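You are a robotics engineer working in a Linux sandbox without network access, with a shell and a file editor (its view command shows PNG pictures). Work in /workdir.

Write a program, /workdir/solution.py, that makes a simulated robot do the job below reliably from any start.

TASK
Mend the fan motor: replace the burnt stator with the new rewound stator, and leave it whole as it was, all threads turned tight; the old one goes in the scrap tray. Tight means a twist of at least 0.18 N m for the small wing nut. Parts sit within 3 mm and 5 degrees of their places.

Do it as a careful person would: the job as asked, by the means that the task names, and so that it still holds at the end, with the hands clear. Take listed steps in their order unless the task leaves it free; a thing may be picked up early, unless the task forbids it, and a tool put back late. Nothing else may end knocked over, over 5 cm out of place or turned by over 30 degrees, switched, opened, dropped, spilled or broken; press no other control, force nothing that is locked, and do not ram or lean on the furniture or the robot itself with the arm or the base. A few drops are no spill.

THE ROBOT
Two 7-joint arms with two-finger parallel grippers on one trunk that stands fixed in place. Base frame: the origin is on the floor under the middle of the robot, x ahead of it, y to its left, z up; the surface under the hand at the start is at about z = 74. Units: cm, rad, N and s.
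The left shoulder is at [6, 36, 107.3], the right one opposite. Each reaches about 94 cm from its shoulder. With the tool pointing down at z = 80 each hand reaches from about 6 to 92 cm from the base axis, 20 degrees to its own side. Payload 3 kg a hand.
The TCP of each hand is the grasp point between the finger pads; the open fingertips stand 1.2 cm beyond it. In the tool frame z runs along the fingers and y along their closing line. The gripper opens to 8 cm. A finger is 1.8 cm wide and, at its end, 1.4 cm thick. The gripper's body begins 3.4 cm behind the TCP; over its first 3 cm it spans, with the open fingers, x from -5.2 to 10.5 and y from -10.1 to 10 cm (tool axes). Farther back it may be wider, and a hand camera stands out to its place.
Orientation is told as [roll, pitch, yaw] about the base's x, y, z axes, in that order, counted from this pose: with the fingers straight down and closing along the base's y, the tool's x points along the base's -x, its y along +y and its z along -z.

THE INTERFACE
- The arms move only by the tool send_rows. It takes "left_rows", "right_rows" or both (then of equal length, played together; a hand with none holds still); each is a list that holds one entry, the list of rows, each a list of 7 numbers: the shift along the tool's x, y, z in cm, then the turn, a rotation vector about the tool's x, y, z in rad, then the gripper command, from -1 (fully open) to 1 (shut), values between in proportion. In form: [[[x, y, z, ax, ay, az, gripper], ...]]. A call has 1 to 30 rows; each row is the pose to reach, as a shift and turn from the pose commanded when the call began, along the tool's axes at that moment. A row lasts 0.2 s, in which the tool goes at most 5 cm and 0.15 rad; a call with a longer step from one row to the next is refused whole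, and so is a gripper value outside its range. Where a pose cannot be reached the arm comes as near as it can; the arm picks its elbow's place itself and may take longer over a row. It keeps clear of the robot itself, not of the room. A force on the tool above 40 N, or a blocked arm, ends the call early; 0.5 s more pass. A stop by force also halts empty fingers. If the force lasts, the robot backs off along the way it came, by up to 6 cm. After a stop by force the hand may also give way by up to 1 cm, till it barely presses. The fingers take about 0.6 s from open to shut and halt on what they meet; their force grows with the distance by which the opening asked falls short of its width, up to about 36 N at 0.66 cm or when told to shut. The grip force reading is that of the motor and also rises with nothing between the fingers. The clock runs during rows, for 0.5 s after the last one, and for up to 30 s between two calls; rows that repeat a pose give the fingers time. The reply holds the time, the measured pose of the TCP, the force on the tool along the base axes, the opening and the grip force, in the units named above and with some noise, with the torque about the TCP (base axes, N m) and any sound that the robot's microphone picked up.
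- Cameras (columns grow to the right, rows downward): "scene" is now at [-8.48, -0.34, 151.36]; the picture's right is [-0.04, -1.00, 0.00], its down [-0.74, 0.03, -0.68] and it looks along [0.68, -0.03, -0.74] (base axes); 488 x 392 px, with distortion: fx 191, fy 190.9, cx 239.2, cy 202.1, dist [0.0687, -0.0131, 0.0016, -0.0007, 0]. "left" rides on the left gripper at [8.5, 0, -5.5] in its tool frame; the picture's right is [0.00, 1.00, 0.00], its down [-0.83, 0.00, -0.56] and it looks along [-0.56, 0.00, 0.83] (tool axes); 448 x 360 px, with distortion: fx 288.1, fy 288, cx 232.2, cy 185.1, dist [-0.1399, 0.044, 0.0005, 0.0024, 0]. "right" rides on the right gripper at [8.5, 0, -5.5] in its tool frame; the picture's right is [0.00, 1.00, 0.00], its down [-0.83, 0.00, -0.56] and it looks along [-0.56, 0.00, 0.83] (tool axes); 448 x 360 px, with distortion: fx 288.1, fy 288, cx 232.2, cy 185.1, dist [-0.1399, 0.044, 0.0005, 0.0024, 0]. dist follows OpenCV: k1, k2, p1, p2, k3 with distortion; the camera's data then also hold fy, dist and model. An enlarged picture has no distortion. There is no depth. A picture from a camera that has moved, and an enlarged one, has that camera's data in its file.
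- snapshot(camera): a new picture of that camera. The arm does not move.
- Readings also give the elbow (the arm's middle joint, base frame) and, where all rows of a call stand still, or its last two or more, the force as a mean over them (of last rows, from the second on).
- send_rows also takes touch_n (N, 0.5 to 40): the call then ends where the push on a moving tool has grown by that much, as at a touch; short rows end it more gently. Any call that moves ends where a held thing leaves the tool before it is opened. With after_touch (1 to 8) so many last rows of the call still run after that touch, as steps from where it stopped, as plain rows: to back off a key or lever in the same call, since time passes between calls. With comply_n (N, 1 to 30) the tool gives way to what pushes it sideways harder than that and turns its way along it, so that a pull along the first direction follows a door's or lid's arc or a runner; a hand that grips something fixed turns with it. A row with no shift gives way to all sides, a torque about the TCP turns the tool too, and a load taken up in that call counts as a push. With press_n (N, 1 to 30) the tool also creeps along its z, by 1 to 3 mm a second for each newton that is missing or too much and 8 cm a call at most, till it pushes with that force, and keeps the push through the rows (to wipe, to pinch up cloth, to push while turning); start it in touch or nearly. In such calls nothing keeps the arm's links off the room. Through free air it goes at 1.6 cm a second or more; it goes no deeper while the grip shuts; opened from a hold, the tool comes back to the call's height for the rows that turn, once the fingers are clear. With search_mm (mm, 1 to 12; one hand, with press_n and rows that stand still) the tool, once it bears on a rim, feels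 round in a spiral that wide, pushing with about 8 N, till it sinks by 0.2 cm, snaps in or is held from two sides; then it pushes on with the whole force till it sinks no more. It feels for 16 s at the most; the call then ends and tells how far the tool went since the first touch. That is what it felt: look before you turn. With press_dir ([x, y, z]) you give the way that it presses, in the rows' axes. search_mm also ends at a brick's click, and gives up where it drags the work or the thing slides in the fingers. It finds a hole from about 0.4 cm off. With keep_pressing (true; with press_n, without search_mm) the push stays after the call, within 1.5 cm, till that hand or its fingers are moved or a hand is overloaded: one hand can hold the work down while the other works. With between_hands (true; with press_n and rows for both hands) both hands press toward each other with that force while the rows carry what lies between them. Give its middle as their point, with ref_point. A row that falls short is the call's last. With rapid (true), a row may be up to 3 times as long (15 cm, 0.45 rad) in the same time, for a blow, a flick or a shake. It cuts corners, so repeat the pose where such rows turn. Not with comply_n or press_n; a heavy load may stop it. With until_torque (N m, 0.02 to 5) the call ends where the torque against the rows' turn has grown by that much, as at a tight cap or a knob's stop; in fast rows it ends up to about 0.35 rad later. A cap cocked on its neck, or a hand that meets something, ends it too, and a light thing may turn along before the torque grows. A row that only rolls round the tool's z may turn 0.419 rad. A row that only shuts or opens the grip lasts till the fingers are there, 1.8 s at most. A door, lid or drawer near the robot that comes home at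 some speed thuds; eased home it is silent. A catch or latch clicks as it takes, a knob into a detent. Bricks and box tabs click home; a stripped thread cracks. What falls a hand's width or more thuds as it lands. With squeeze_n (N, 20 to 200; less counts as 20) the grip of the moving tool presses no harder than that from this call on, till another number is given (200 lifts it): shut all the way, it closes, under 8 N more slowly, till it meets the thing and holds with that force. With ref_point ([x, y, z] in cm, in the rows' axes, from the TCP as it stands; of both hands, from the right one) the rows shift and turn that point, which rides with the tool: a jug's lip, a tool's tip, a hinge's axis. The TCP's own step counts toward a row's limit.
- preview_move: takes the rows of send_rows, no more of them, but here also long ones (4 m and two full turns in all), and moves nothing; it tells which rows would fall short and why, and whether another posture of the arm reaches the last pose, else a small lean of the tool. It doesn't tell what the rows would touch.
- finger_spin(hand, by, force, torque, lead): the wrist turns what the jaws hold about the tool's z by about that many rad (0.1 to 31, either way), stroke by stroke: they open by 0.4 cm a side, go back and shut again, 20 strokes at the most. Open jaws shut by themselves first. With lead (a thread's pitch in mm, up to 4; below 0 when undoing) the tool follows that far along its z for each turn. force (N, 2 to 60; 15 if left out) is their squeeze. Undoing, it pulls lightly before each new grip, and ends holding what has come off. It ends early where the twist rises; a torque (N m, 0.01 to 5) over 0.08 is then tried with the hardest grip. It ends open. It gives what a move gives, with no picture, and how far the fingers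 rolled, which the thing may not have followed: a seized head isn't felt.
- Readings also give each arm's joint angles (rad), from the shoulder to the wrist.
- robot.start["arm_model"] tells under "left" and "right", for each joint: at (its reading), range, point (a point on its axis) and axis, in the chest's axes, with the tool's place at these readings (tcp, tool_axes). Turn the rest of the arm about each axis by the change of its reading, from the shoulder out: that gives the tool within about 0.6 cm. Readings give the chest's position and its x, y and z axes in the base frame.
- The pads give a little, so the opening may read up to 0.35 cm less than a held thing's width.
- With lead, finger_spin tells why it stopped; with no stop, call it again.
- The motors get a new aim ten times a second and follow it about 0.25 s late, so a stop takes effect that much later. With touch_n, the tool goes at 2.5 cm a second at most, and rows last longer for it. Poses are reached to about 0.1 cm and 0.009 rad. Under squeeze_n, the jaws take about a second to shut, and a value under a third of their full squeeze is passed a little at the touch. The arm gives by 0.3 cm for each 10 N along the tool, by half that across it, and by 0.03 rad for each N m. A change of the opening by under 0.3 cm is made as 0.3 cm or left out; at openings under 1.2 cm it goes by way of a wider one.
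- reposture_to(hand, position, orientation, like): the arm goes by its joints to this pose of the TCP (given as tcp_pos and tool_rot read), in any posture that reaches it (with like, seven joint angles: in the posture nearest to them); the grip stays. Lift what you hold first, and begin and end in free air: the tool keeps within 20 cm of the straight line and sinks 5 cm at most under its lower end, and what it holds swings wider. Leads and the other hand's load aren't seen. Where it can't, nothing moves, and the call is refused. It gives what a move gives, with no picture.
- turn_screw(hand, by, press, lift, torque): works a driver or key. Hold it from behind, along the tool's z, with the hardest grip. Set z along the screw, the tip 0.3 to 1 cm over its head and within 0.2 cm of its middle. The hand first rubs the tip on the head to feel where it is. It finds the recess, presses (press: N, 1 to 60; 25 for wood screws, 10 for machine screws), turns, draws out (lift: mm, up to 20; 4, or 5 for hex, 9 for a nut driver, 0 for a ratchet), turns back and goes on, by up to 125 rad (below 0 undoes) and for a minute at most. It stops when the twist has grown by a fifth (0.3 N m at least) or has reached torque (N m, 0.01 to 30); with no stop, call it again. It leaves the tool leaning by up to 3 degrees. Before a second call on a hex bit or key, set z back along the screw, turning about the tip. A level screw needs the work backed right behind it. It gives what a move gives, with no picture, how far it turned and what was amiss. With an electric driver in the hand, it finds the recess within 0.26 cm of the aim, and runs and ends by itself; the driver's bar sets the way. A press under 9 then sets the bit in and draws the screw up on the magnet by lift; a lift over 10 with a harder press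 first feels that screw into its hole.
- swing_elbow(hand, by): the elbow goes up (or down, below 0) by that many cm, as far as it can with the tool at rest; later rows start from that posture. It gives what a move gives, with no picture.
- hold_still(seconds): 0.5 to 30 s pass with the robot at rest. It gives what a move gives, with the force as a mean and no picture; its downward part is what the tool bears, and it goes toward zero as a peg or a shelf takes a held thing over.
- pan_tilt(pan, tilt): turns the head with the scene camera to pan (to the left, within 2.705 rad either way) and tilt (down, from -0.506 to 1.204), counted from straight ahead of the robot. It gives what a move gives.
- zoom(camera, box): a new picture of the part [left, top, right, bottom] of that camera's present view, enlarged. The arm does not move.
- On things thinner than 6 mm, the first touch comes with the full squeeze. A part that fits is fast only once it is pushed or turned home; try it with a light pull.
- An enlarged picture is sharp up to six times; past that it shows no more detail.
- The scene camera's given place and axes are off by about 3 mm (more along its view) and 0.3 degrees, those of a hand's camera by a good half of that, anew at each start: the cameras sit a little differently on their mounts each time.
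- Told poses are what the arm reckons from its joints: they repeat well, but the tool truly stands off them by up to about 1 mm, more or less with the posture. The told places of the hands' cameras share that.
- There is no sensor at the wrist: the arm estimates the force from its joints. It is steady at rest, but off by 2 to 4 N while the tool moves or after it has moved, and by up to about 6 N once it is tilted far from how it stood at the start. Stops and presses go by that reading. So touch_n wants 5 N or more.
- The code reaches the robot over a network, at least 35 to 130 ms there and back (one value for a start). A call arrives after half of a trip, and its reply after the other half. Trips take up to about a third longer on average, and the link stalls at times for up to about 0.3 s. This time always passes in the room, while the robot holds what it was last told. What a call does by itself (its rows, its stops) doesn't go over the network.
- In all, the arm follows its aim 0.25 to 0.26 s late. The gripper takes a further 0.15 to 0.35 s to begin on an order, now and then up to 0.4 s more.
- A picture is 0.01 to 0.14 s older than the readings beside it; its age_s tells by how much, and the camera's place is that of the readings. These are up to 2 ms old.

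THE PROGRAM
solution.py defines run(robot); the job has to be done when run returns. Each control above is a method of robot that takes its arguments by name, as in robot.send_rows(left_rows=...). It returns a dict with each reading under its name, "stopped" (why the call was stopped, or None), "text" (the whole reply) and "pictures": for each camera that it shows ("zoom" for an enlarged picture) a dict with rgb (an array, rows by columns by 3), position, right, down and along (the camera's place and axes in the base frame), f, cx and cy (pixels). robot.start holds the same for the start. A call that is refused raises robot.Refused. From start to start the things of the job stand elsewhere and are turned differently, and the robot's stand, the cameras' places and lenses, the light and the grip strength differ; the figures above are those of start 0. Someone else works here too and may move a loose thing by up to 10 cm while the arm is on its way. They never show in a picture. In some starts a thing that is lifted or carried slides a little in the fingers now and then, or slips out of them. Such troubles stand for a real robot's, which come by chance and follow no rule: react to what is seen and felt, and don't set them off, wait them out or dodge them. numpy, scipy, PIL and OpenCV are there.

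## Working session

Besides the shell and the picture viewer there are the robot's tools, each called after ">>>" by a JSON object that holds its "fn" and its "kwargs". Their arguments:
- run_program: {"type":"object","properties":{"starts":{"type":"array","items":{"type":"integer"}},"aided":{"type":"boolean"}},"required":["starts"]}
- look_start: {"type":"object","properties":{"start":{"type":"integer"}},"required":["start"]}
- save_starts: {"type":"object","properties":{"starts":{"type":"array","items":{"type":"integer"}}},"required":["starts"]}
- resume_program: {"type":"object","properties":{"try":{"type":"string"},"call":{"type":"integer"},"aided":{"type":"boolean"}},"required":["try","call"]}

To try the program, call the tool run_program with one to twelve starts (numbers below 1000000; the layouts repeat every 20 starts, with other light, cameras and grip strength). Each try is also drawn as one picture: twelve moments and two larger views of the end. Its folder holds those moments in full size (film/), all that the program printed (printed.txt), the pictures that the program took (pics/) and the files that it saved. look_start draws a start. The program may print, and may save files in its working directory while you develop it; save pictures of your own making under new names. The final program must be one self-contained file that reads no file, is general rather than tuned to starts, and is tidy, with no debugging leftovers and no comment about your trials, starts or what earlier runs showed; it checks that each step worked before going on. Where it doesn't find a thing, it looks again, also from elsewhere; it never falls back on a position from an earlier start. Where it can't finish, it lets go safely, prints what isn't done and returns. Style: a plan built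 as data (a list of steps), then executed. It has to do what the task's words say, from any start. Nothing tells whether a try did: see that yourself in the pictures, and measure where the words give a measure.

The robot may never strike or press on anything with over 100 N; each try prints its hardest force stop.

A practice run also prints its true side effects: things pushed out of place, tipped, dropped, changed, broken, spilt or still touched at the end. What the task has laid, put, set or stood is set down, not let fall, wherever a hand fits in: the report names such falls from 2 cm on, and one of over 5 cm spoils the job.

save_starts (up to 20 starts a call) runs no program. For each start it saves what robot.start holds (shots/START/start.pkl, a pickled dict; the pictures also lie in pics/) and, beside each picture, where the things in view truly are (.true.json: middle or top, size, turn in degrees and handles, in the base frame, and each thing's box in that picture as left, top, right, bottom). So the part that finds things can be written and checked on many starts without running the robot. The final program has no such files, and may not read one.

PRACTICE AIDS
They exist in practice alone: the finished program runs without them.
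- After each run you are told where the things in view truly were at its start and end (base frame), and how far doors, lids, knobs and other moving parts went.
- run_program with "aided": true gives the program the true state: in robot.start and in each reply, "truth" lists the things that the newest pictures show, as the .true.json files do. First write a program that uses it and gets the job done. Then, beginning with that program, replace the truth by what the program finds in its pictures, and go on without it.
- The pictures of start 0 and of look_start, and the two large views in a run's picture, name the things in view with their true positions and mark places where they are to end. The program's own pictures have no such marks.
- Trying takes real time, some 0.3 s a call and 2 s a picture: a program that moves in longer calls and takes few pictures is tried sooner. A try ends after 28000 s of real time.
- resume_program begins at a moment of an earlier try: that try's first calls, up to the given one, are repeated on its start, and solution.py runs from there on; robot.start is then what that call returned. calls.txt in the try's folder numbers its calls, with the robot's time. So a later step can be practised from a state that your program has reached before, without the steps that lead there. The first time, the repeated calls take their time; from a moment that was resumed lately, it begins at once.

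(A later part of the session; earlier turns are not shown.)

```bash
cd /workdir; cat > dev/lg.sh <<'E'
#!/bin/bash
sed -E "s/'stops so far[^']*',? ?//; s/: the force on the tool changed by as much.*/ TOUCH/; s/ \(the readings are.*//; s/; the commanded pose.*//; s/ r=\[[^]]*\]//; s/ T=\[[^]]*\]//; s/ gf=[0-9.]*//; s/\[\]//; s/stopped in row//" $1
E
chmod +x dev/lg.sh; ls -l --time-style=full-iso runs/015_start*/printed.txt; dev/lg.sh runs/015_start0/printed.txt | head -128 | cut -c1-170; echo; dev/lg.sh runs/015_start10/printed.txt | head -8| cut -c1-170
```

```text
-rw-r--r-- 1 agent agent 22699 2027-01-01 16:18:54.991307819 +0000 runs/015_start0/printed.txt
-rw-r--r-- 1 agent agent  5655 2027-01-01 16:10:47.863290015 +0000 runs/015_start10/printed.txt
     T clip-on capacitor [47.6, -6.5, 86.8] -120.0 2 [84.1, 89.4]
  grip clip-on capacitor t=20.8 p=[46.89, -7.66, 87.46] F=[0.7, 0.6, 0.8] w=2.68 j7=1.888 
  lift t=22.0 p=[46.88, -7.69, 88.53] F=[1.1, -1.0, -1.0] w=2.68 j7=1.89 
     T clip-on capacitor [47.5, -6.5, 92.0] -122.0 3 [89.3, 94.7]
     off [-1.531 -2.699  3.37 ]
     T clip-on capacitor [56.6, -21.5, 78.2] -122.0 3 [75.5, 80.9]
     off [-1.541 -2.679  3.36 ]
  put [ 55.95  -22.685  77.4  ] t=29.0 p=[55.94, -22.68, 77.33] F=[2.2, 1.3, 2.3] w=2.68 j7=1.504 [" 5 (right hand) TOUCH
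     T clip-on capacitor [56.6, -21.5, 76.6] -122.0 0 [74.0, 79.1]
     T nut [44.5, -11.9, 83.4] -90.0 0 [82.5, 84.3]
  g t=45.2 p=[44.5, -11.98, 84.55] F=[2.9, -1.8, 1.3] w=3.3 j7=-0.213 
  loosened t=47.4 p=[44.52, -12.02, 84.56] F=[0.9, -2.0, 2.5] w=3.3 j7=-1.161 
     T nut [44.6, -12.0, 84.0] -18.0 0 [83.1, 84.9]
     want 159.99999999999991
  g t=75.3 p=[44.56, -12.01, 85.06] F=[1.8, 1.2, 1.1] w=3.3 j7=-1.349 
     T nut [44.5, -12.0, 86.5] -18.0 1 [85.6, 87.4]
STOP t=80.6 p=[46.52, -20.96, 79.05] F=[1.1, 3.3, 0.7] w=3.3 j7=-0.513 [' 3 (right hand): the force on the tool passed its limit at 47 N
     T nut [46.6, -20.8, 77.8] -90.0 1 [77.0, 78.7]
     off [-0.08 -0.16  2.05]
STOP t=81.7 p=[46.79, -20.58, 78.23] F=[3.7, 0.9, 0.8] w=3.3 j7=-0.635 [' 1 (right hand): the force on the tool passed its limit at 47 N
  put [ 46.5 -21.   76. ] t=82.4 p=[46.71, -20.55, 78.23] F=[2.8, 1.5, 0.9] w=3.3 j7=-0.634 [" 1 (right hand) TOUCH
     T nut [56.4, -5.2, 83.4] -91.0 0 [82.5, 84.3]
  g t=94.1 p=[56.39, -5.24, 84.58] F=[2.0, 2.5, -0.1] w=3.3 j7=-0.075 
  loosened t=96.3 p=[56.43, -5.32, 84.59] F=[3.8, 1.0, -0.5] w=3.3 j7=-1.035 
     T nut [56.3, -5.6, 84.0] 85.0 0 [83.1, 84.9]
     want 99.0
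  g t=125.5 p=[56.29, -5.56, 85.11] F=[1.9, 1.2, 1.0] w=3.3 j7=-0.017 
     T nut [56.3, -5.6, 90.4] 84.0 0 [89.5, 91.3]
     T nut [34.0, -5.0, 76.9] 89.0 1 [76.0, 77.8]
     off [-0.03 -0.02  2.02]
  put [34. -5. 76.] t=133.3 p=[34.01, -5.03, 76.0] F=[2.2, 0.3, 0.5] w=3.3 j7=-0.117 [" 5 (right hand) TOUCH
     T nut [44.6, 1.8, 83.4] -92.0 0 [82.5, 84.3]
  g t=150.0 p=[44.61, 1.71, 84.6] F=[-2.0, 2.3, 1.2] w=0.52 j7=-0.773 
  loosened t=152.2 p=[44.68, 1.79, 84.63] F=[0.8, 0.2, -0.8] w=0.52 j7=0.168 
     T nut [44.5, 1.8, 84.0] 32.0 0 [83.1, 84.9]
     want 37.99999999999999
  g t=181.2 p=[44.48, 1.75, 85.22] F=[0.5, 1.6, -0.2] w=3.3 j7=-0.229 
     T nut [44.5, 1.9, 86.3] 32.0 1 [85.4, 87.2]
     T nut [34.1, 2.0, 76.8] 90.0 0 [75.9, 77.7]
     off [ 0.05 -0.02  2.11]
  put [34.  2. 76.] t=188.3 p=[34.02, 1.98, 76.09] F=[0.1, 1.8, -0.2] w=3.3 j7=0.958 [" 5 (left hand) TOUCH
     T top cover [49.2, -5.3, 81.7] -91.0 0 [79.2, 84.2]
  grip top cover t=204.1 p=[48.28, -5.46, 84.17] F=[2.0, -1.4, -1.8] w=4.58 j7=0.719 
  lift t=205.3 p=[48.27, -5.44, 85.25] F=[1.7, 0.7, -4.5] w=4.58 j7=0.737 
     T top cover [49.1, -5.3, 91.9] -91.0 0 [89.4, 94.5]
     off [ 0.07  -0.206  5.02 ]
     T top cover [35.5, -39.1, 77.9] -91.0 0 [75.4, 80.5]
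     off [-0.02  -0.176  5.01 ]
  put [ 34.5  -39.2   78.95] t=213.3 p=[34.51, -39.2, 79.02] F=[3.6, 0.7, -2.2] w=4.58 j7=0.639 [" 4 (right hand) TOUCH
     T top cover [35.4, -39.0, 76.5] -91.0 0 [74.0, 79.0]
     T thrust ring [48.3, -5.3, 82.6] -91.0 0 [82.3, 83.0]
  grip thrust ring t=227.0 p=[48.31, -5.5, 83.94] F=[3.0, 1.0, -1.4] w=2.89 j7=0.714 
  lift t=228.2 p=[48.3, -5.52, 84.87] F=[3.7, 1.6, -1.9] w=2.89 j7=0.721 
     T thrust ring [48.2, -5.2, 89.7] -90.0 0 [89.3, 90.0]
     off [ 0.07 -0.23  1.65]
     T thrust ring [32.0, -12.9, 75.9] -90.0 1 [75.5, 76.3]
     off [ 0.06 -0.28  1.67]
  put [ 32.   -13.2   75.58] t=235.1 p=[31.9, -13.26, 75.6] F=[4.9, 2.1, -0.7] w=2.89 j7=0.328 [" 4 (right hand) TOUCH
     T thrust ring [31.9, -13.0, 74.3] -90.0 0 [74.0, 74.7]
     T upper bearing [48.3, -5.3, 81.7] -91.0 0 [81.2, 82.3]
  grip upper bearing t=248.8 p=[48.34, -5.44, 82.78] F=[3.2, 0.9, -1.7] w=3.41 j7=0.761 
  lift t=249.9 p=[48.22, -5.44, 83.58] F=[1.8, 1.3, -12.2] w=3.41 j7=0.768 
     T upper bearing [48.2, -5.4, 90.0] -90.0 1 [89.4, 90.6]
     off [ 0.11 -0.23  1.67]
STOP t=255.1 p=[32.39, -19.22, 79.18] F=[0.5, 0.9, -3.4] w=3.41 j7=0.079 [' 4 (right hand): the force on the tool passed its limit at 52 N
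     T upper bearing [32.4, -19.2, 78.8] -91.0 5 [78.1, 79.5]
     off [-0.01 -0.02  1.08]
STOP t=256.0 p=[32.35, -19.13, 79.11] F=[2.2, 2.0, -10.9] w=3.41 j7=0.075 [' 1 (right hand): the force on the tool passed its limit at 40 N
  put [ 32.  -19.2  75.6] t=257.0 p=[32.36, -19.18, 79.12] F=[1.2, 1.2, -11.4] w=3.41 j7=0.073 [" 2 (right hand) TOUCH
     T upper bearing [32.4, -19.5, 78.8] -91.0 1 [78.2, 79.4]
     T burnt stator [32.4, -19.5, 79.8] -91.0 0 [74.0, 85.7]
  grip burnt stator t=272.9 p=[32.44, -19.51, 84.32] F=[2.4, 0.3, 0.1] w=1.51 j7=-0.143 
  lift t=274.3 p=[32.37, -19.52, 85.34] F=[0.5, 1.1, -13.2] w=1.51 j7=-0.136 
     T burnt stator [32.3, -19.4, 90.8] -91.0 0 [84.9, 96.6]
     off [ 0.13 -0.04 10.34]
     T burnt stator [53.5, -36.9, 81.6] -91.0 0 [75.7, 87.4]
     off [ 0.05 -0.01 10.34]
  put [ 53.5 -37.   84.6] t=281.7 p=[53.43, -37.14, 84.72] F=[1.7, 1.6, -10.3] w=1.51 j7=0.401 [" 5 (right hand) TOUCH
     T burnt stator [53.4, -37.1, 80.2] -91.0 0 [74.4, 86.1]
     T motor housing [48.3, -5.2, 80.0] -91.0 0 [76.2, 83.8]
     T rewound stator [66.0, 24.3, 81.7] -101.0 0 [75.8, 87.5]
  grip rewound stator t=298.8 p=[65.91, 24.31, 86.13] F=[0.2, 1.4, -0.7] w=1.48 j7=0.119 
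  lift t=300.1 p=[66.02, 24.24, 87.13] F=[-1.8, 1.0, -10.3] w=1.48 j7=0.119 
     T rewound stator [66.1, 24.3, 90.8] -101.0 0 [84.9, 96.7]
     off [-0.13 -0.04 10.38]
     T rewound stator [48.4, -5.2, 86.8] -101.0 0 [80.9, 92.7]
     off [-0.1   0.   10.36]
  down to 87.30 t=310.0 p=[48.27, -5.22, 88.79] F=[-0.8, 1.5, -8.9] w=1.48 j7=0.777 [" 9 (left hand) TOUCH
     T rewound stator [48.4, -5.2, 84.3] -101.0 0 [78.5, 90.2]
     off [-0.13 -0.02 10.29]
  search t=313.1 p=[48.25, -5.19, 87.29] F=[-0.3, 2.0, -7.8] w=1.48 j7=0.782 ['the left tool went since the first touch: [-0.01, 0.07, -1.5]', ' 3 (left hand): it sank an
  down to 87.30 t=313.8 p=[48.25, -5.19, 87.29] F=[-1.4, 2.9, -1.4] w=1.48 j7=0.784 
     T rewound stator [48.3, -5.2, 82.8] -101.0 0 [77.0, 88.7]
     T motor housing [48.3, -5.2, 80.0] -91.0 0 [76.2, 83.8]
     T rewound stator [48.3, -5.2, 82.8] -101.0 0 [77.0, 88.7]
     T motor housing [48.3, -5.2, 80.0] -91.0 0 [76.2, 83.8]
     T upper bearing [53.4, -37.1, 79.2] -91.0 1 [78.6, 79.8]
  grip upper bearing t=335.6 p=[53.38, -37.28, 80.21] F=[1.2, 0.5, -1.7] w=3.41 j7=0.344 
  lift t=336.8 p=[53.41, -37.37, 81.13] F=[2.1, -1.0, -10.2] w=3.41 j7=0.354 
     T upper bearing [53.4, -37.0, 89.9] -91.0 0 [89.3, 90.5]
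     off [ 0.02 -0.25  1.64]
STOP t=341.1 p=[48.45, -6.59, 91.56] F=[3.6, -2.8, 6.6] w=0.0 j7=0.857 [' 9 (right hand): the force on the tool passed its limit at 40 N
STOP t=342.1 p=[48.95, -6.15, 91.83] F=[3.2, -3.7, 5.3] w=0.0 j7=0.86 [' 1 (right hand): the force on the tool passed its limit at 51 N
     T upper bearing [48.4, -8.1, 86.8] -108.0 42 [85.0, 88.6]
     off [0.55 1.95 6.83]
  down to 82.80 t=346.6 p=[48.93, -3.34, 91.49] F=[3.4, 1.7, 1.9] w=0.0 j7=0.894 [" 3 (right hand) TOUCH
     T upper bearing [50.7, -6.5, 86.8] -38.0 56 [84.6, 89.0]
     off [-1.77  3.16  6.89]
  search t=349.6 p=[48.67, -3.15, 90.9] F=[2.1, 0.6, 1.1] w=0.0 j7=0.857 ['the right tool went since the first touch: [-0.17, 0.25, -0.58]', ' 3 (right hand): it sank and
  down to 82.80 t=350.7 p=[48.68, -3.14, 90.87] F=[1.9, 0.9, 1.9] w=0.0 j7=0.857 [" 3 (right hand) TOUCH
     T upper bearing [50.7, -6.1, 86.7] -31.0 60 [84.4, 89.0]
     off [-2.02  2.96  6.47]
  search t=368.0 p=[48.63, -3.09, 90.51] F=[3.1, -2.6, 7.6] w=0.0 j7=0.841 ['the right tool went since the first touch: [-0.08, 0.0, -0.36]', ]
  down to 82.80 t=369.1 p=[48.61, -3.05, 90.53] F=[2.5, 2.0, 4.7] w=0.0 j7=0.843 [" 2 (right hand) TOUCH
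     T upper bearing [50.8, -5.8, 86.7] -28.0 64 [84.4, 89.0]
     off [-2.19  2.75  6.13]
  search t=386.1 p=[48.54, -2.98, 90.35] F=[1.7, 2.9, 12.9] w=0.0 j7=0.846 ['the right tool went since the first touch: [-0.09, 0.06, -0.17]', ]
     T upper bearing [50.8, -5.6, 86.7] -21.0 65 [84.3, 89.0]
     T motor housing [48.4, -4.6, 80.0] -90.0 0 [76.2, 83.8]
     T rewound stator [48.4, -4.6, 82.8] -97.0 0 [77.0, 88.7]
     T motor housing [48.4, -4.6, 80.0] -90.0 0 [76.2, 83.8]
     T thrust ring [31.9, -13.0, 74.3] -90.0 0 [74.0, 74.7]
  grip thrust ring t=399.4 p=[31.91, -13.21, 75.58] F=[1.3, 2.1, 1.7] w=2.89 j7=0.326 
  lift t=400.5 p=[31.94, -13.1, 76.59] F=[1.6, 0.6, -1.4] w=2.89 j7=0.34 
     T thrust ring [31.8, -13.0, 89.7] -90.0 0 [89.3, 90.0]
     off [ 0.15 -0.2   1.59]
     T thrust ring [48.4, -4.6, 89.5] -90.0 0 [89.2, 89.9]
     off [ 0.06 -0.22  1.56]

     T clip-on capacitor [62.6, 8.5, 86.8] -120.0 2 [84.1, 89.4]
  grip clip-on capacitor t=20.3 p=[61.89, 7.23, 92.5] F=[0.1, -1.0, 0.6] w=0.0 j7=2.073 
  lift t=21.3 p=[61.88, 7.24, 92.26] F=[-0.3, -0.5, 0.7] w=0.0 j7=2.07 ['right hand out of reach, approached as far as the arm can: row 2 (row 2: joint 7 at its end (1 is
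     T clip-on capacitor [62.6, 8.5, 86.8] -120.0 2 [84.1, 89.4]
     off [-1.58 -2.75  8.17]
     T clip-on capacitor [62.6, 8.5, 86.8] -120.0 2 [84.1, 89.4]
     off [  7.56 -17.82  -5.27]
  put [70.95  -7.685 77.4  ] t=27.7 p=[70.95, -7.64, 77.11] F=[-1.3, -0.5, 1.1] w=0.0 j7=1.817 
```

```bash
cd /workdir && ls && cat dev/base.py
```

```text
dev
m.png
pics
runs
shots
solution.py
start0
summ.py
import numpy as np, cv2, pickle
from scipy.spatial.transform import Rotation as Rot
np.set_printoptions(precision=3, suppress=True, linewidth=160)
D = np.radians
R0 = np.diag([-1.0, 1.0, -1.0])
def rot(roll=0, pitch=0, yaw=0):
    return Rot.from_euler('xyz', [roll, pitch, yaw]).as_matrix() @ R0
def V(*a): return np.array(a, float)
def Z(z): return V(0,0,z)
def hd(a): return V(np.cos(a), np.sin(a), 0)

class World:
    def __init__(s, robot):
        s.r = robot; s.last = robot.start
    def call(s, name, **kw):
        rep = getattr(s.r, name)(**kw)
        if 'left_tcp_pos' in rep: s.last = rep
        return rep
    def truth(s, cam='scene'):
        return s.call('snapshot', camera=cam).get('truth', [])
    def show(s, names, cam='scene'):
        T = s.truth(cam)
        for t in T:
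            if any(n in t['name'] for n in names): print('   T', t['name'], t.get('centre'), t.get('size'), t.get('yaw'), t.get('tilt'), t.get('foot_top_z'))
        return T

class Arm:
    def __init__(s, w, hand):
        s.w, s.h = w, hand
        wd = s.width
        s.g = -1.0 if wd > 7.8 else (1.0 if s.get('gripper_force') > 3 else 1-wd/4)
    def get(s, k): return s.w.last[s.h+'_'+k]
    @property
    def p(s): return np.array(s.get('tcp_pos'), float)
    @property
    def R(s): return rot(*s.get('tool_rot'))
    @property
    def width(s): return s.get('grip_width')
    def rows(s, rows, **kw):
        rows = [[float(x) for x in r] for r in rows]
        return s.w.call('send_rows', **{s.h+'_rows': [rows]}, **kw)
    def log(s, tag=''):
        r = s.w.last
        extra = [l for l in r['text'].split('\n') if not l.startswith(('clock','left_','right_','chest','head','left joints allow','right joints allow'))]
        print(f"{tag} t={r['clock']} p={s.get('tcp_pos')} r={s.get('tool_rot')} F={s.get('wrist_force')} T={s.get('ft_torque')} w={s.width} gf={s.get('gripper_force')} j7={s.get('joint angles')[6]}", [e[:150] for e in extra] or '')
    def grip(s, width, n=1, **kw):
        s.g = float(np.clip(1-width/4, -1, 1))
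        return s.rows([[0,0,0,0,0,0,s.g]]*n, **kw)
    def rel(s, d=(0,0,0), w=(0,0,0), step=4.0, astep=0.13, hold=0, **kw):
        """shift d and turn w, in base axes"""
        d = s.R.T @ np.array(d, float); w = s.R.T @ np.array(w, float)
        n = max(1, int(np.ceil(max(np.linalg.norm(d)/step, np.linalg.norm(w)/astep))))
        rows = [[*(d*k/n), *(w*k/n), s.g] for k in range(1, n+1)]
        return s.rows(rows+[rows[-1]]*hold, **kw)
    def go(s, p=None, R=None, width=None, step=4.0, astep=0.13, fine=False, **kw):
        p = s.p if p is None else np.array(p, float)
        R = s.R if R is None else R
        if width is not None: s.g = float(np.clip(1-width/4, -1, 1))
        while True:
            d = p - s.p; w = Rot.from_matrix(R @ s.R.T).as_rotvec()
            n = max(np.linalg.norm(d)/step, np.linalg.norm(w)/astep)
            f = min(1, 29.5/max(n,1e-6))
            rep = s.rel(d*f, w*f, step, astep, **kw)
            if rep['stopped'] or f == 1: break
        if fine and not rep['stopped']:
            for _ in range(3):
                d = p - s.p; w = Rot.from_matrix(R @ s.R.T).as_rotvec()
                if np.linalg.norm(d) < 0.03 and np.linalg.norm(w) < 0.004: break
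                rep = s.rel(d, w)
        return rep
    def cam_pose(s, target, dist, az, el):
        R = rot(0, 0, az) @ Rot.from_rotvec([0, -(np.radians(55.9) - el), 0]).as_matrix()
        al = R @ np.array([-0.56, 0, 0.83])
        c = np.array(target) - al/np.linalg.norm(al)*dist
        return c - R @ np.array([8.5, 0, -5.5]), R

def project(pic, P):
    P = np.atleast_2d(np.asarray(P, float)) - pic['position']
    x = P @ pic['right'] / (P @ pic['along']); y = P @ pic['down'] / (P @ pic['along'])
    if pic.get('dist') is not None:
        k1, k2, p1, p2, k3 = pic['dist']; r2 = x*x+y*y
        f = 1 + k1*r2 + k2*r2**2 + k3*r2**3
        x, y = x*f + 2*p1*x*y + p2*(r2+2*x*x), y*f + p1*(r2+2*y*y) + 2*p2*x*y
    return np.stack([pic['cx'] + pic['f']*x, pic['cy'] + pic.get('fy', pic['f'])*y], -1)

def zoom_at(w, cam, P, radius):
    pic = w.call('snapshot', camera=cam)['pictures'][cam]
    u, v = project(pic, P)[0]
    H, W = pic['rgb'].shape[:2]
    h = min(H/2, pic['f']*radius/np.linalg.norm(np.array(P)-pic['position']))
    k = h*W/H
    u = np.clip(u, k, W-k); v = np.clip(v, h, H-h)
    return w.call('zoom', camera=cam, box=[float(b) for b in (u-k, v-h, u+k, v+h)])['pictures']['zoom']

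def crank_rows(A, S, z0, turns, phase, per=15, rho=1.0, lead=0.1):
    """rows that take the shut fingers round the stud S; phase = heading from stud to fingers"""
    R=A.R; p0=A.p; rows=[]
    n=int(round(abs(turns)*per))
    for k in range(1,n+1):
        a=phase+np.sign(turns)*2*np.pi*k/per
        rows.append([*(R.T@(crank_pt(R,S,a,rho)+Z(z0+np.sign(turns)*lead*k/per)-p0)),0,0,0,1])
    return rows
def crank_pt(R,S,a,rho):
    u=R.T@hd(a)
    lo,hi=0,6
    for _ in range(25):
        m=(lo+hi)/2
        d=np.hypot(max(abs(m*u[0])-0.9,0),max(abs(m*u[1])-1.4,0))
        lo,hi=(m,hi) if d<rho else (lo,m)
    return V(S[0],S[1],0)+lo*hd(a)
def nut(w,S,cam='left'):
    n=[t for t in w.truth(cam) if 'nut' in t['name'] and np.linalg.norm(V(*t['centre'])[:2]-S[:2])<3]
    print('     nut',[(t['centre'],t['yaw'],t['tilt'],t['foot_top_z']) for t in n])
    return n[0] if n else None

def lean(yaw, th=D(45)):
    return rot(0,0,yaw) @ Rot.from_rotvec([0,th,0]).as_matrix()
```

```bash
cd /workdir && cat dev/aided1.py | sed -n '/^class Job/,$p'; ls runs; ls runs/015_start0 | head -30
```

```text
class Job:
    def __init__(s, robot):
        s.w=w=World(robot); s.L,s.A=Arm(w,'left'),Arm(w,'right')
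        s.looks=[]; s.T={}; s.nuts=[]
        s.mount={}
        for a in (s.L,s.A):
            pic=robot.start['pictures'][a.h]
            s.mount[a.h]=(a.R.T@(pic['position']-a.p), a.R.T@np.array([pic['right'],pic['down'],pic['along']]).T, pic)
        s.note(robot.start)
    def note(s,rep):
        s.nuts=[]
        for t in rep.get('truth',[]):
            if 'nut' in t['name']: s.nuts.append(t)
            else: s.T[t['name']]=t
    def look(s,a,P,rad,tag):
        o,M,pic=s.mount[a.h]; M=a.R@M
        cam=dict(pic,position=a.p+a.R@o,right=M[:,0],down=M[:,1],along=M[:,2])
        u,v=project(cam,P)[0]; H,W=pic['rgb'].shape[:2]
        h=np.clip(pic['f']*rad/np.linalg.norm(P-cam['position']),H/12,H/2); k=h*W/H
        u=np.clip(u,k,W-k); v=np.clip(v,h,H-h)
        rep=s.w.call('zoom',camera=a.h,box=[float(b) for b in (u-k,v-h,u+k,v+h)])
        s.note(rep)
        s.looks.append(dict(tag=tag,hand=a.h,pic=rep['pictures']['zoom'],p=a.p,R=a.R,width=a.width,truth=rep.get('truth'),P=P,clock=s.w.last['clock']))
    def base(s,name):
        t=s.T[name]; c=V(*t['centre']); c[2]=t['foot_top_z'][0]
        if name=='top cover': c-=0.93*hd(D(t['yaw']+90))
        if name=='clip-on capacitor': c-=1.72*hd(D(t['yaw']))
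        return c
    def nut(s,P):
        t=min(s.nuts,key=lambda t:np.linalg.norm(V(*t['centre'])-P)); s.T['nut']=t
        return s.base('nut'),t['yaw']
    def go(s,a,*x,held=False,**k):
        rep=a.go(*x,**k)
        if rep['stopped']:
            a.log('STOP')
            if 'left the tool' in rep['stopped']: raise Lost
    def pr(s,name): t=s.T[name]; print('     T',name,t['centre'],t['yaw'],t['tilt'],t['foot_top_z'])
    def put(s,a,p,width,force=6):
        s.go(a,p+Z(0.5)); a.rel(Z(-0.9),step=0.2,touch_n=force); a.log(f'  put {p}'); a.grip(width)
    def rest(s,a):
        sg=1 if a.h=='left' else -1
        s.go(a,V(a.p[0],a.p[1],max(a.p[2],96)))
        s.go(a,V(42,38*sg,102),rot())
    def housing(s): return s.base('motor housing')*V(1,1,0), D(s.T['motor housing']['yaw']+90)
    GRIP={'clip-on capacitor':(3.4,4.6,89.3),'top cover':(4.95,6.5,89.5),'thrust ring':(1.58,4.8,89.3),'upper bearing':(1.6,5.2,89.3),'burnt stator':(10.3,4,85),'rewound stator':(10.3,4,85)}
    def tcp(s,name,b):
        if name=='clip-on capacitor': return b+3.1*hd(D(s.T[name]['yaw']))+Z(3.4), rot(0,0,D(s.T[name]['yaw']))
        if 'stator' in name: return b+Z(10.3), rot()
        return b+V(0,-0.2,s.GRIP[name][0]), lean(D(-90))
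    def pick(s,a,name):
        dz,wd,top=s.GRIP[name]; b=s.base(name); p,R=s.tcp(name,b)
        s.go(a,V(*a.p[:2],max(a.p[2],92.5)))
        s.go(a,V(*p[:2],max(92.5,p[2]+6)),R,width=wd)
        if b[2]<75 and 'stator' not in name: s.go(a,p+Z(7),R)
        rad={'top cover':9.5,'burnt stator':8,'rewound stator':8,'clip-on capacitor':4.5}.get(name,3.5)
        s.look(a,b+Z({'top cover':3.5}.get(name,dz*0.5)),rad,'pre '+name); s.pr(name)
        if 'stator' in name: s.look(a,b+Z(11.7),2.5,'pretop '+name)
        b=s.base(name); p,R=s.tcp(name,b)
        s.go(a,p,R,fine=True,step=2); a.grip(0); a.log('  grip '+name)
        s.go(a,p+Z(1),R,step=0.4); a.log('  lift')
        s.go(a,p+Z(top-b[2]),R,step=2)
        s.held(a,name,b+Z(top-b[2]))
        return p-b
    def held(s,a,name,b):
        rad={'top cover':9.5,'burnt stator':7,'rewound stator':7,'clip-on capacitor':3.5}.get(name,2.3)
        s.look(a,b+Z({'top cover':3.5,'burnt stator':3,'rewound stator':3}.get(name,0.7)),rad,'held '+name); s.pr(name); print('     off',a.p-s.base(name))
    def park(s,a,name,P,z=74):
        off=s.pick(a,name); s.go(a,V(*(P+off)[:2],a.p[2])); s.go(a,P+off+Z(z+1.5))
        s.held(a,name,a.p-off)
        s.put(a,P+off+Z(z),s.GRIP[name][1]); s.go(a,a.p+Z(7)); s.look(a,P+Z(z+1),9 if name in('top cover','burnt stator') else 4,'parked '+name); s.pr(name)
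    def fit(s,a,name,seat,entry,shaft='rewound stator'):
        R=s.tcp(name,s.base(name))[1]
        C,al=s.housing()
        s.go(a,V(*a.p[:2],max(a.p[2],94)))
        s.go(a,C+Z(94 if name!='rewound stator' else 92)+(3.1*hd(D(240)) if 'cap' in name else 0),R); s.look(a,C+Z(80),10,'motor before '+name)
        if name!=shaft: s.look(a,C+Z(88.7),2,'shaft before '+name); s.pr(shaft)
        C,al=s.housing(); s.pr('motor housing')
        off=s.pick(a,name)
        if name!=shaft: C=s.base(shaft)*V(1,1,0)
        R=a.R if name not in('top cover','clip-on capacitor') else Rot.from_rotvec([0,0,al-D(s.T[name]['yaw']+(90 if 'cover' in name else 120))]).as_matrix()@a.R
        s.go(a,V(*(C+off)[:2],a.p[2]),R)
        s.go(a,C+off+Z(entry+0.5),R,fine=True); s.held(a,name,a.p-off)
        d=(C-s.base(name))*V(1,1,0)
        if np.linalg.norm(d)>0.12: s.go(a,a.p+d,R,fine=True); off=off+d
        for k in range(3):
            rep=a.rel(Z(seat-0.3+off[2]-a.p[2]),step=0.4,touch_n=8); a.log(f'  down to {seat+off[2]:.2f}')
            if a.p[2]-off[2]<seat+0.15: break
            s.held(a,name,a.p-off)
            a.rows([[0,0,0,0,0,0,1]]*3,press_n=12,search_mm=3,press_dir=[float(x) for x in a.R.T@Z(-1)]); a.log('  search')
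        s.look(a,C+Z(seat+1),5,'seated '+name)
        a.grip(s.GRIP[name][1]); s.go(a,V(*a.p[:2],max(93,a.p[2]+5))); s.look(a,C+Z(seat+1),9 if name in('top cover','rewound stator') else 3.5,'fitted '+name); s.pr(name); s.pr('motor housing')
    def stud(s,k):
        C,al=s.housing(); a=al+D(120*k)
        hand=s.L if k==1 or (k==0 and C[1]>0) else s.A
        psi0=a if k==0 else (a+np.pi+np.pi)%(2*np.pi)-np.pi
        return C+8*hd(a),hand,psi0
    def crank(s,a,S,psi0,wing,turns_to,z,dz):
        """push wing (heading) round by the angle turns_to"""
        sg=np.sign(turns_to); end=wing+turns_to
        yaw=end-sg*D(60); yaw=(yaw-psi0+np.pi/2)%np.pi+psi0-np.pi/2
        R=rot(0,0,yaw); ph=wing-sg*D(90); tot=end-sg*D(60)-ph
        s.go(a,crank_pt(R,S,ph,1)+Z(z+2),R,width=0); s.go(a,crank_pt(R,S,ph,1)+Z(z),R)
        n=int(np.ceil(abs(tot)/D(30))); pts=[crank_pt(R,S,ph+tot*k/n,1)+Z(z+dz*k/n) for k in range(1,n+1)]
        pts.append(pts[-1]); pts.append(pts[-1]+Z(2))
        for i in range(0,len(pts),30):
            rep=a.rows([[*(a.R.T@(q-a.p)),0,0,0,1] for q in pts[i:i+30]])
            if rep['stopped']: a.log('STOP crank'); break
    def see_nut(s,a,S,z,yaw,tag):
        s.go(a,S+Z(z+6.5),rot(0,0,yaw),width=4.6); s.look(a,S+Z(z+0.7),2.3,tag); b,y=s.nut(S+Z(z)); s.pr('nut'); return b,D(y)
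    def unscrew(s,k,P):
        S,a,psi0=s.stud(k)
        s.go(a,V(*a.p[:2],max(a.p[2],92))); s.go(a,S+Z(92),rot(0,0,psi0))
        b,y=s.see_nut(a,S,82.5,psi0+(D(-25) if k==0 else 0),'tight nut'); S=b*V(1,1,0)
        st=(y-psi0+D(63))%D(90)-D(63)
        if st>D(5): print('bad start')
        s.go(a,S+Z(84.6),rot(0,0,psi0+st),fine=True); a.grip(0); a.log('  g')
        a.rel(w=Z(D(58))); a.log('  loosened'); a.grip(4.6); a.rel(Z(2))
        y+=D(58); goal=psi0+D(100)
        s.crank(a,S,psi0,y,D(6*360)+(goal-y)%np.pi,84.55,0.6)
        b,y=s.see_nut(a,S,83.1,psi0+D(10),'loose nut'); print('     want',np.degrees(goal))
        yaw=(y-psi0)%np.pi+psi0-np.pi/2
        s.go(a,b+Z(2.0),rot(0,0,yaw),fine=True); a.grip(0); a.log('  g')
        s.go(a,b+Z(4.5 if k else 8.5),step=1); s.look(a,a.p-Z(1.3),2,'held nut'); s.nut(a.p); s.pr('nut')
        s.go(a,P+Z(a.p[2]),rot(0,0,0)); s.go(a,P+Z(78)); s.look(a,a.p-Z(1.3),2,'held nut'); s.nut(a.p); s.pr('nut'); print('     off',a.p-s.base('nut'))
        s.put(a,P+Z(76),4.6); s.go(a,P+Z(92))
    def screw(s,k,P):
        S,a,psi0=s.stud(k)
        s.go(a,V(*a.p[:2],max(a.p[2],92))); s.go(a,S+Z(92),rot(0,0,psi0-D(55))); s.go(a,S+Z(88)); s.look(a,S+Z(83),2,'stud'); S,a,psi0=s.stud(k)
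        s.go(a,a.p+Z(4)); s.go(a,P+Z(92),rot())
        b,y=s.see_nut(a,P,74,0,'parked nut')
        s.go(a,b+Z(2.0),rot(0,0,y%np.pi-np.pi/2),fine=True); a.grip(0); a.log('  g')
        s.go(a,b+Z(13.5 if k else 17.5)); R=rot(0,0,psi0-D(55)); s.go(a,S+Z(a.p[2]),R)
        s.go(a,S+Z(86.3),R,fine=True); s.look(a,a.p-Z(1.7),2,'held nut over stud'); b,y=s.nut(a.p); s.pr('nut'); print('     off',a.p-b)
        d=(S-b)*V(1,1,0)
        if np.linalg.norm(d)>0.12: s.go(a,a.p+d,R,fine=True)
        a.rel(Z(-1.3),step=0.2,touch_n=6); a.log('  on stud 85.1'); a.grip(4.6)
        b,y=s.see_nut(a,S,83.1,psi0-D(55),'placed nut')
        s.crank(a,S,psi0,y,-D(6*360-27),85.15,-0.55)
        b,y=s.see_nut(a,S,82.5,psi0+D(55),'run nut')
        yaw=(y-psi0+np.pi/2)%np.pi+psi0-np.pi/2
        s.go(a,b+Z(2.1),rot(0,0,yaw),fine=True); a.grip(0); tq=[a.get('ft_torque')[2]]
        for j in range(15):
            a.rel(w=Z(D(-7)),hold=2); tq.append(a.get('ft_torque')[2])
            if np.mean(tq[-3:])>0.33: break
        print('  twist',tq); a.log('  tight'); a.grip(4.6)
        s.see_nut(a,S,82.5,psi0+D(25),'tight nut'); s.go(a,S+Z(92))
def run(robot):
    j=Job(robot)
    try: job(j)
    except Lost:
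        j.w.call('hold_still',seconds=1); j.w.show([''])
    finally: pickle.dump(dict(looks=j.looks,start=robot.start),open('looks.pkl','wb'))
def job(j):
    A,L=j.A,j.L
    j.rest(L); j.rest(A)
    rep=j.w.call('snapshot',camera='scene'); j.note(rep); j.looks.append(dict(tag='scene',pic=rep['pictures']['scene'],truth=rep['truth']))
    for a in (L,A):
        for y in (-4.9,4.9): j.look(a,a.p+a.R@V(0.9,y,0.3),1.8,'finger')
    C,al=j.housing()
    j.go(A,C+V(0,-2,98),lean(D(-90))); j.look(A,C+Z(82),11,'survey')
    spots=[C+V(-14.5,0,0),C+V(-14.5,7,0),C+V(-2,-16,0)]
    j.park(A,'clip-on capacitor',C+V(9,-15,0))
    j.unscrew(2,spots[2])
    if C[1]>0: j.rest(A)
    j.unscrew(0,spots[0])
    if C[1]<=0: j.rest(A)
    j.unscrew(1,spots[1]); j.rest(L)
    j.park(A,'top cover',C+V(-14,-34,0))
    j.go(A,V(*A.p[:2],94)); j.go(A,C+V(0,-1,94)); j.look(A,C+Z(80),10,'open')
    j.park(A,'thrust ring',C+V(-16.5,-8,0))
    j.park(A,'upper bearing',C+V(-16.5,-14,0))
    j.go(A,V(*A.p[:2],94)); T=V(*j.T['scrap']['top']); j.go(A,T*V(1,1,0)+Z(96),rot()); j.look(A,T,13,'tray')
    j.park(A,'burnt stator',T*V(1,1,0),74.3); j.rest(A)
    j.fit(L,'rewound stator',77,80.5); j.rest(L)
    j.fit(A,'upper bearing',81.2,88.7)
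    j.fit(A,'thrust ring',82.3,88.7)
    j.fit(A,'top cover',79.2,85.2)
    j.screw(2,spots[2])
    if C[1]>0: j.rest(A)
    j.screw(0,spots[0])
    if C[1]<=0: j.rest(A)
    j.screw(1,spots[1]); j.rest(L)
    j.fit(A,'clip-on capacitor',84.2,88.7); j.rest(A)
002_start0
003_start0
004_start0
005_start0
006_start0
007_start0
008_start0
009_start0
010_start0
011_start0
012_start0
013_start0
014_start0
015_start0
015_start10
calls.txt
film
film.png
looks.pkl
pics
printed.txt
solution.py
```

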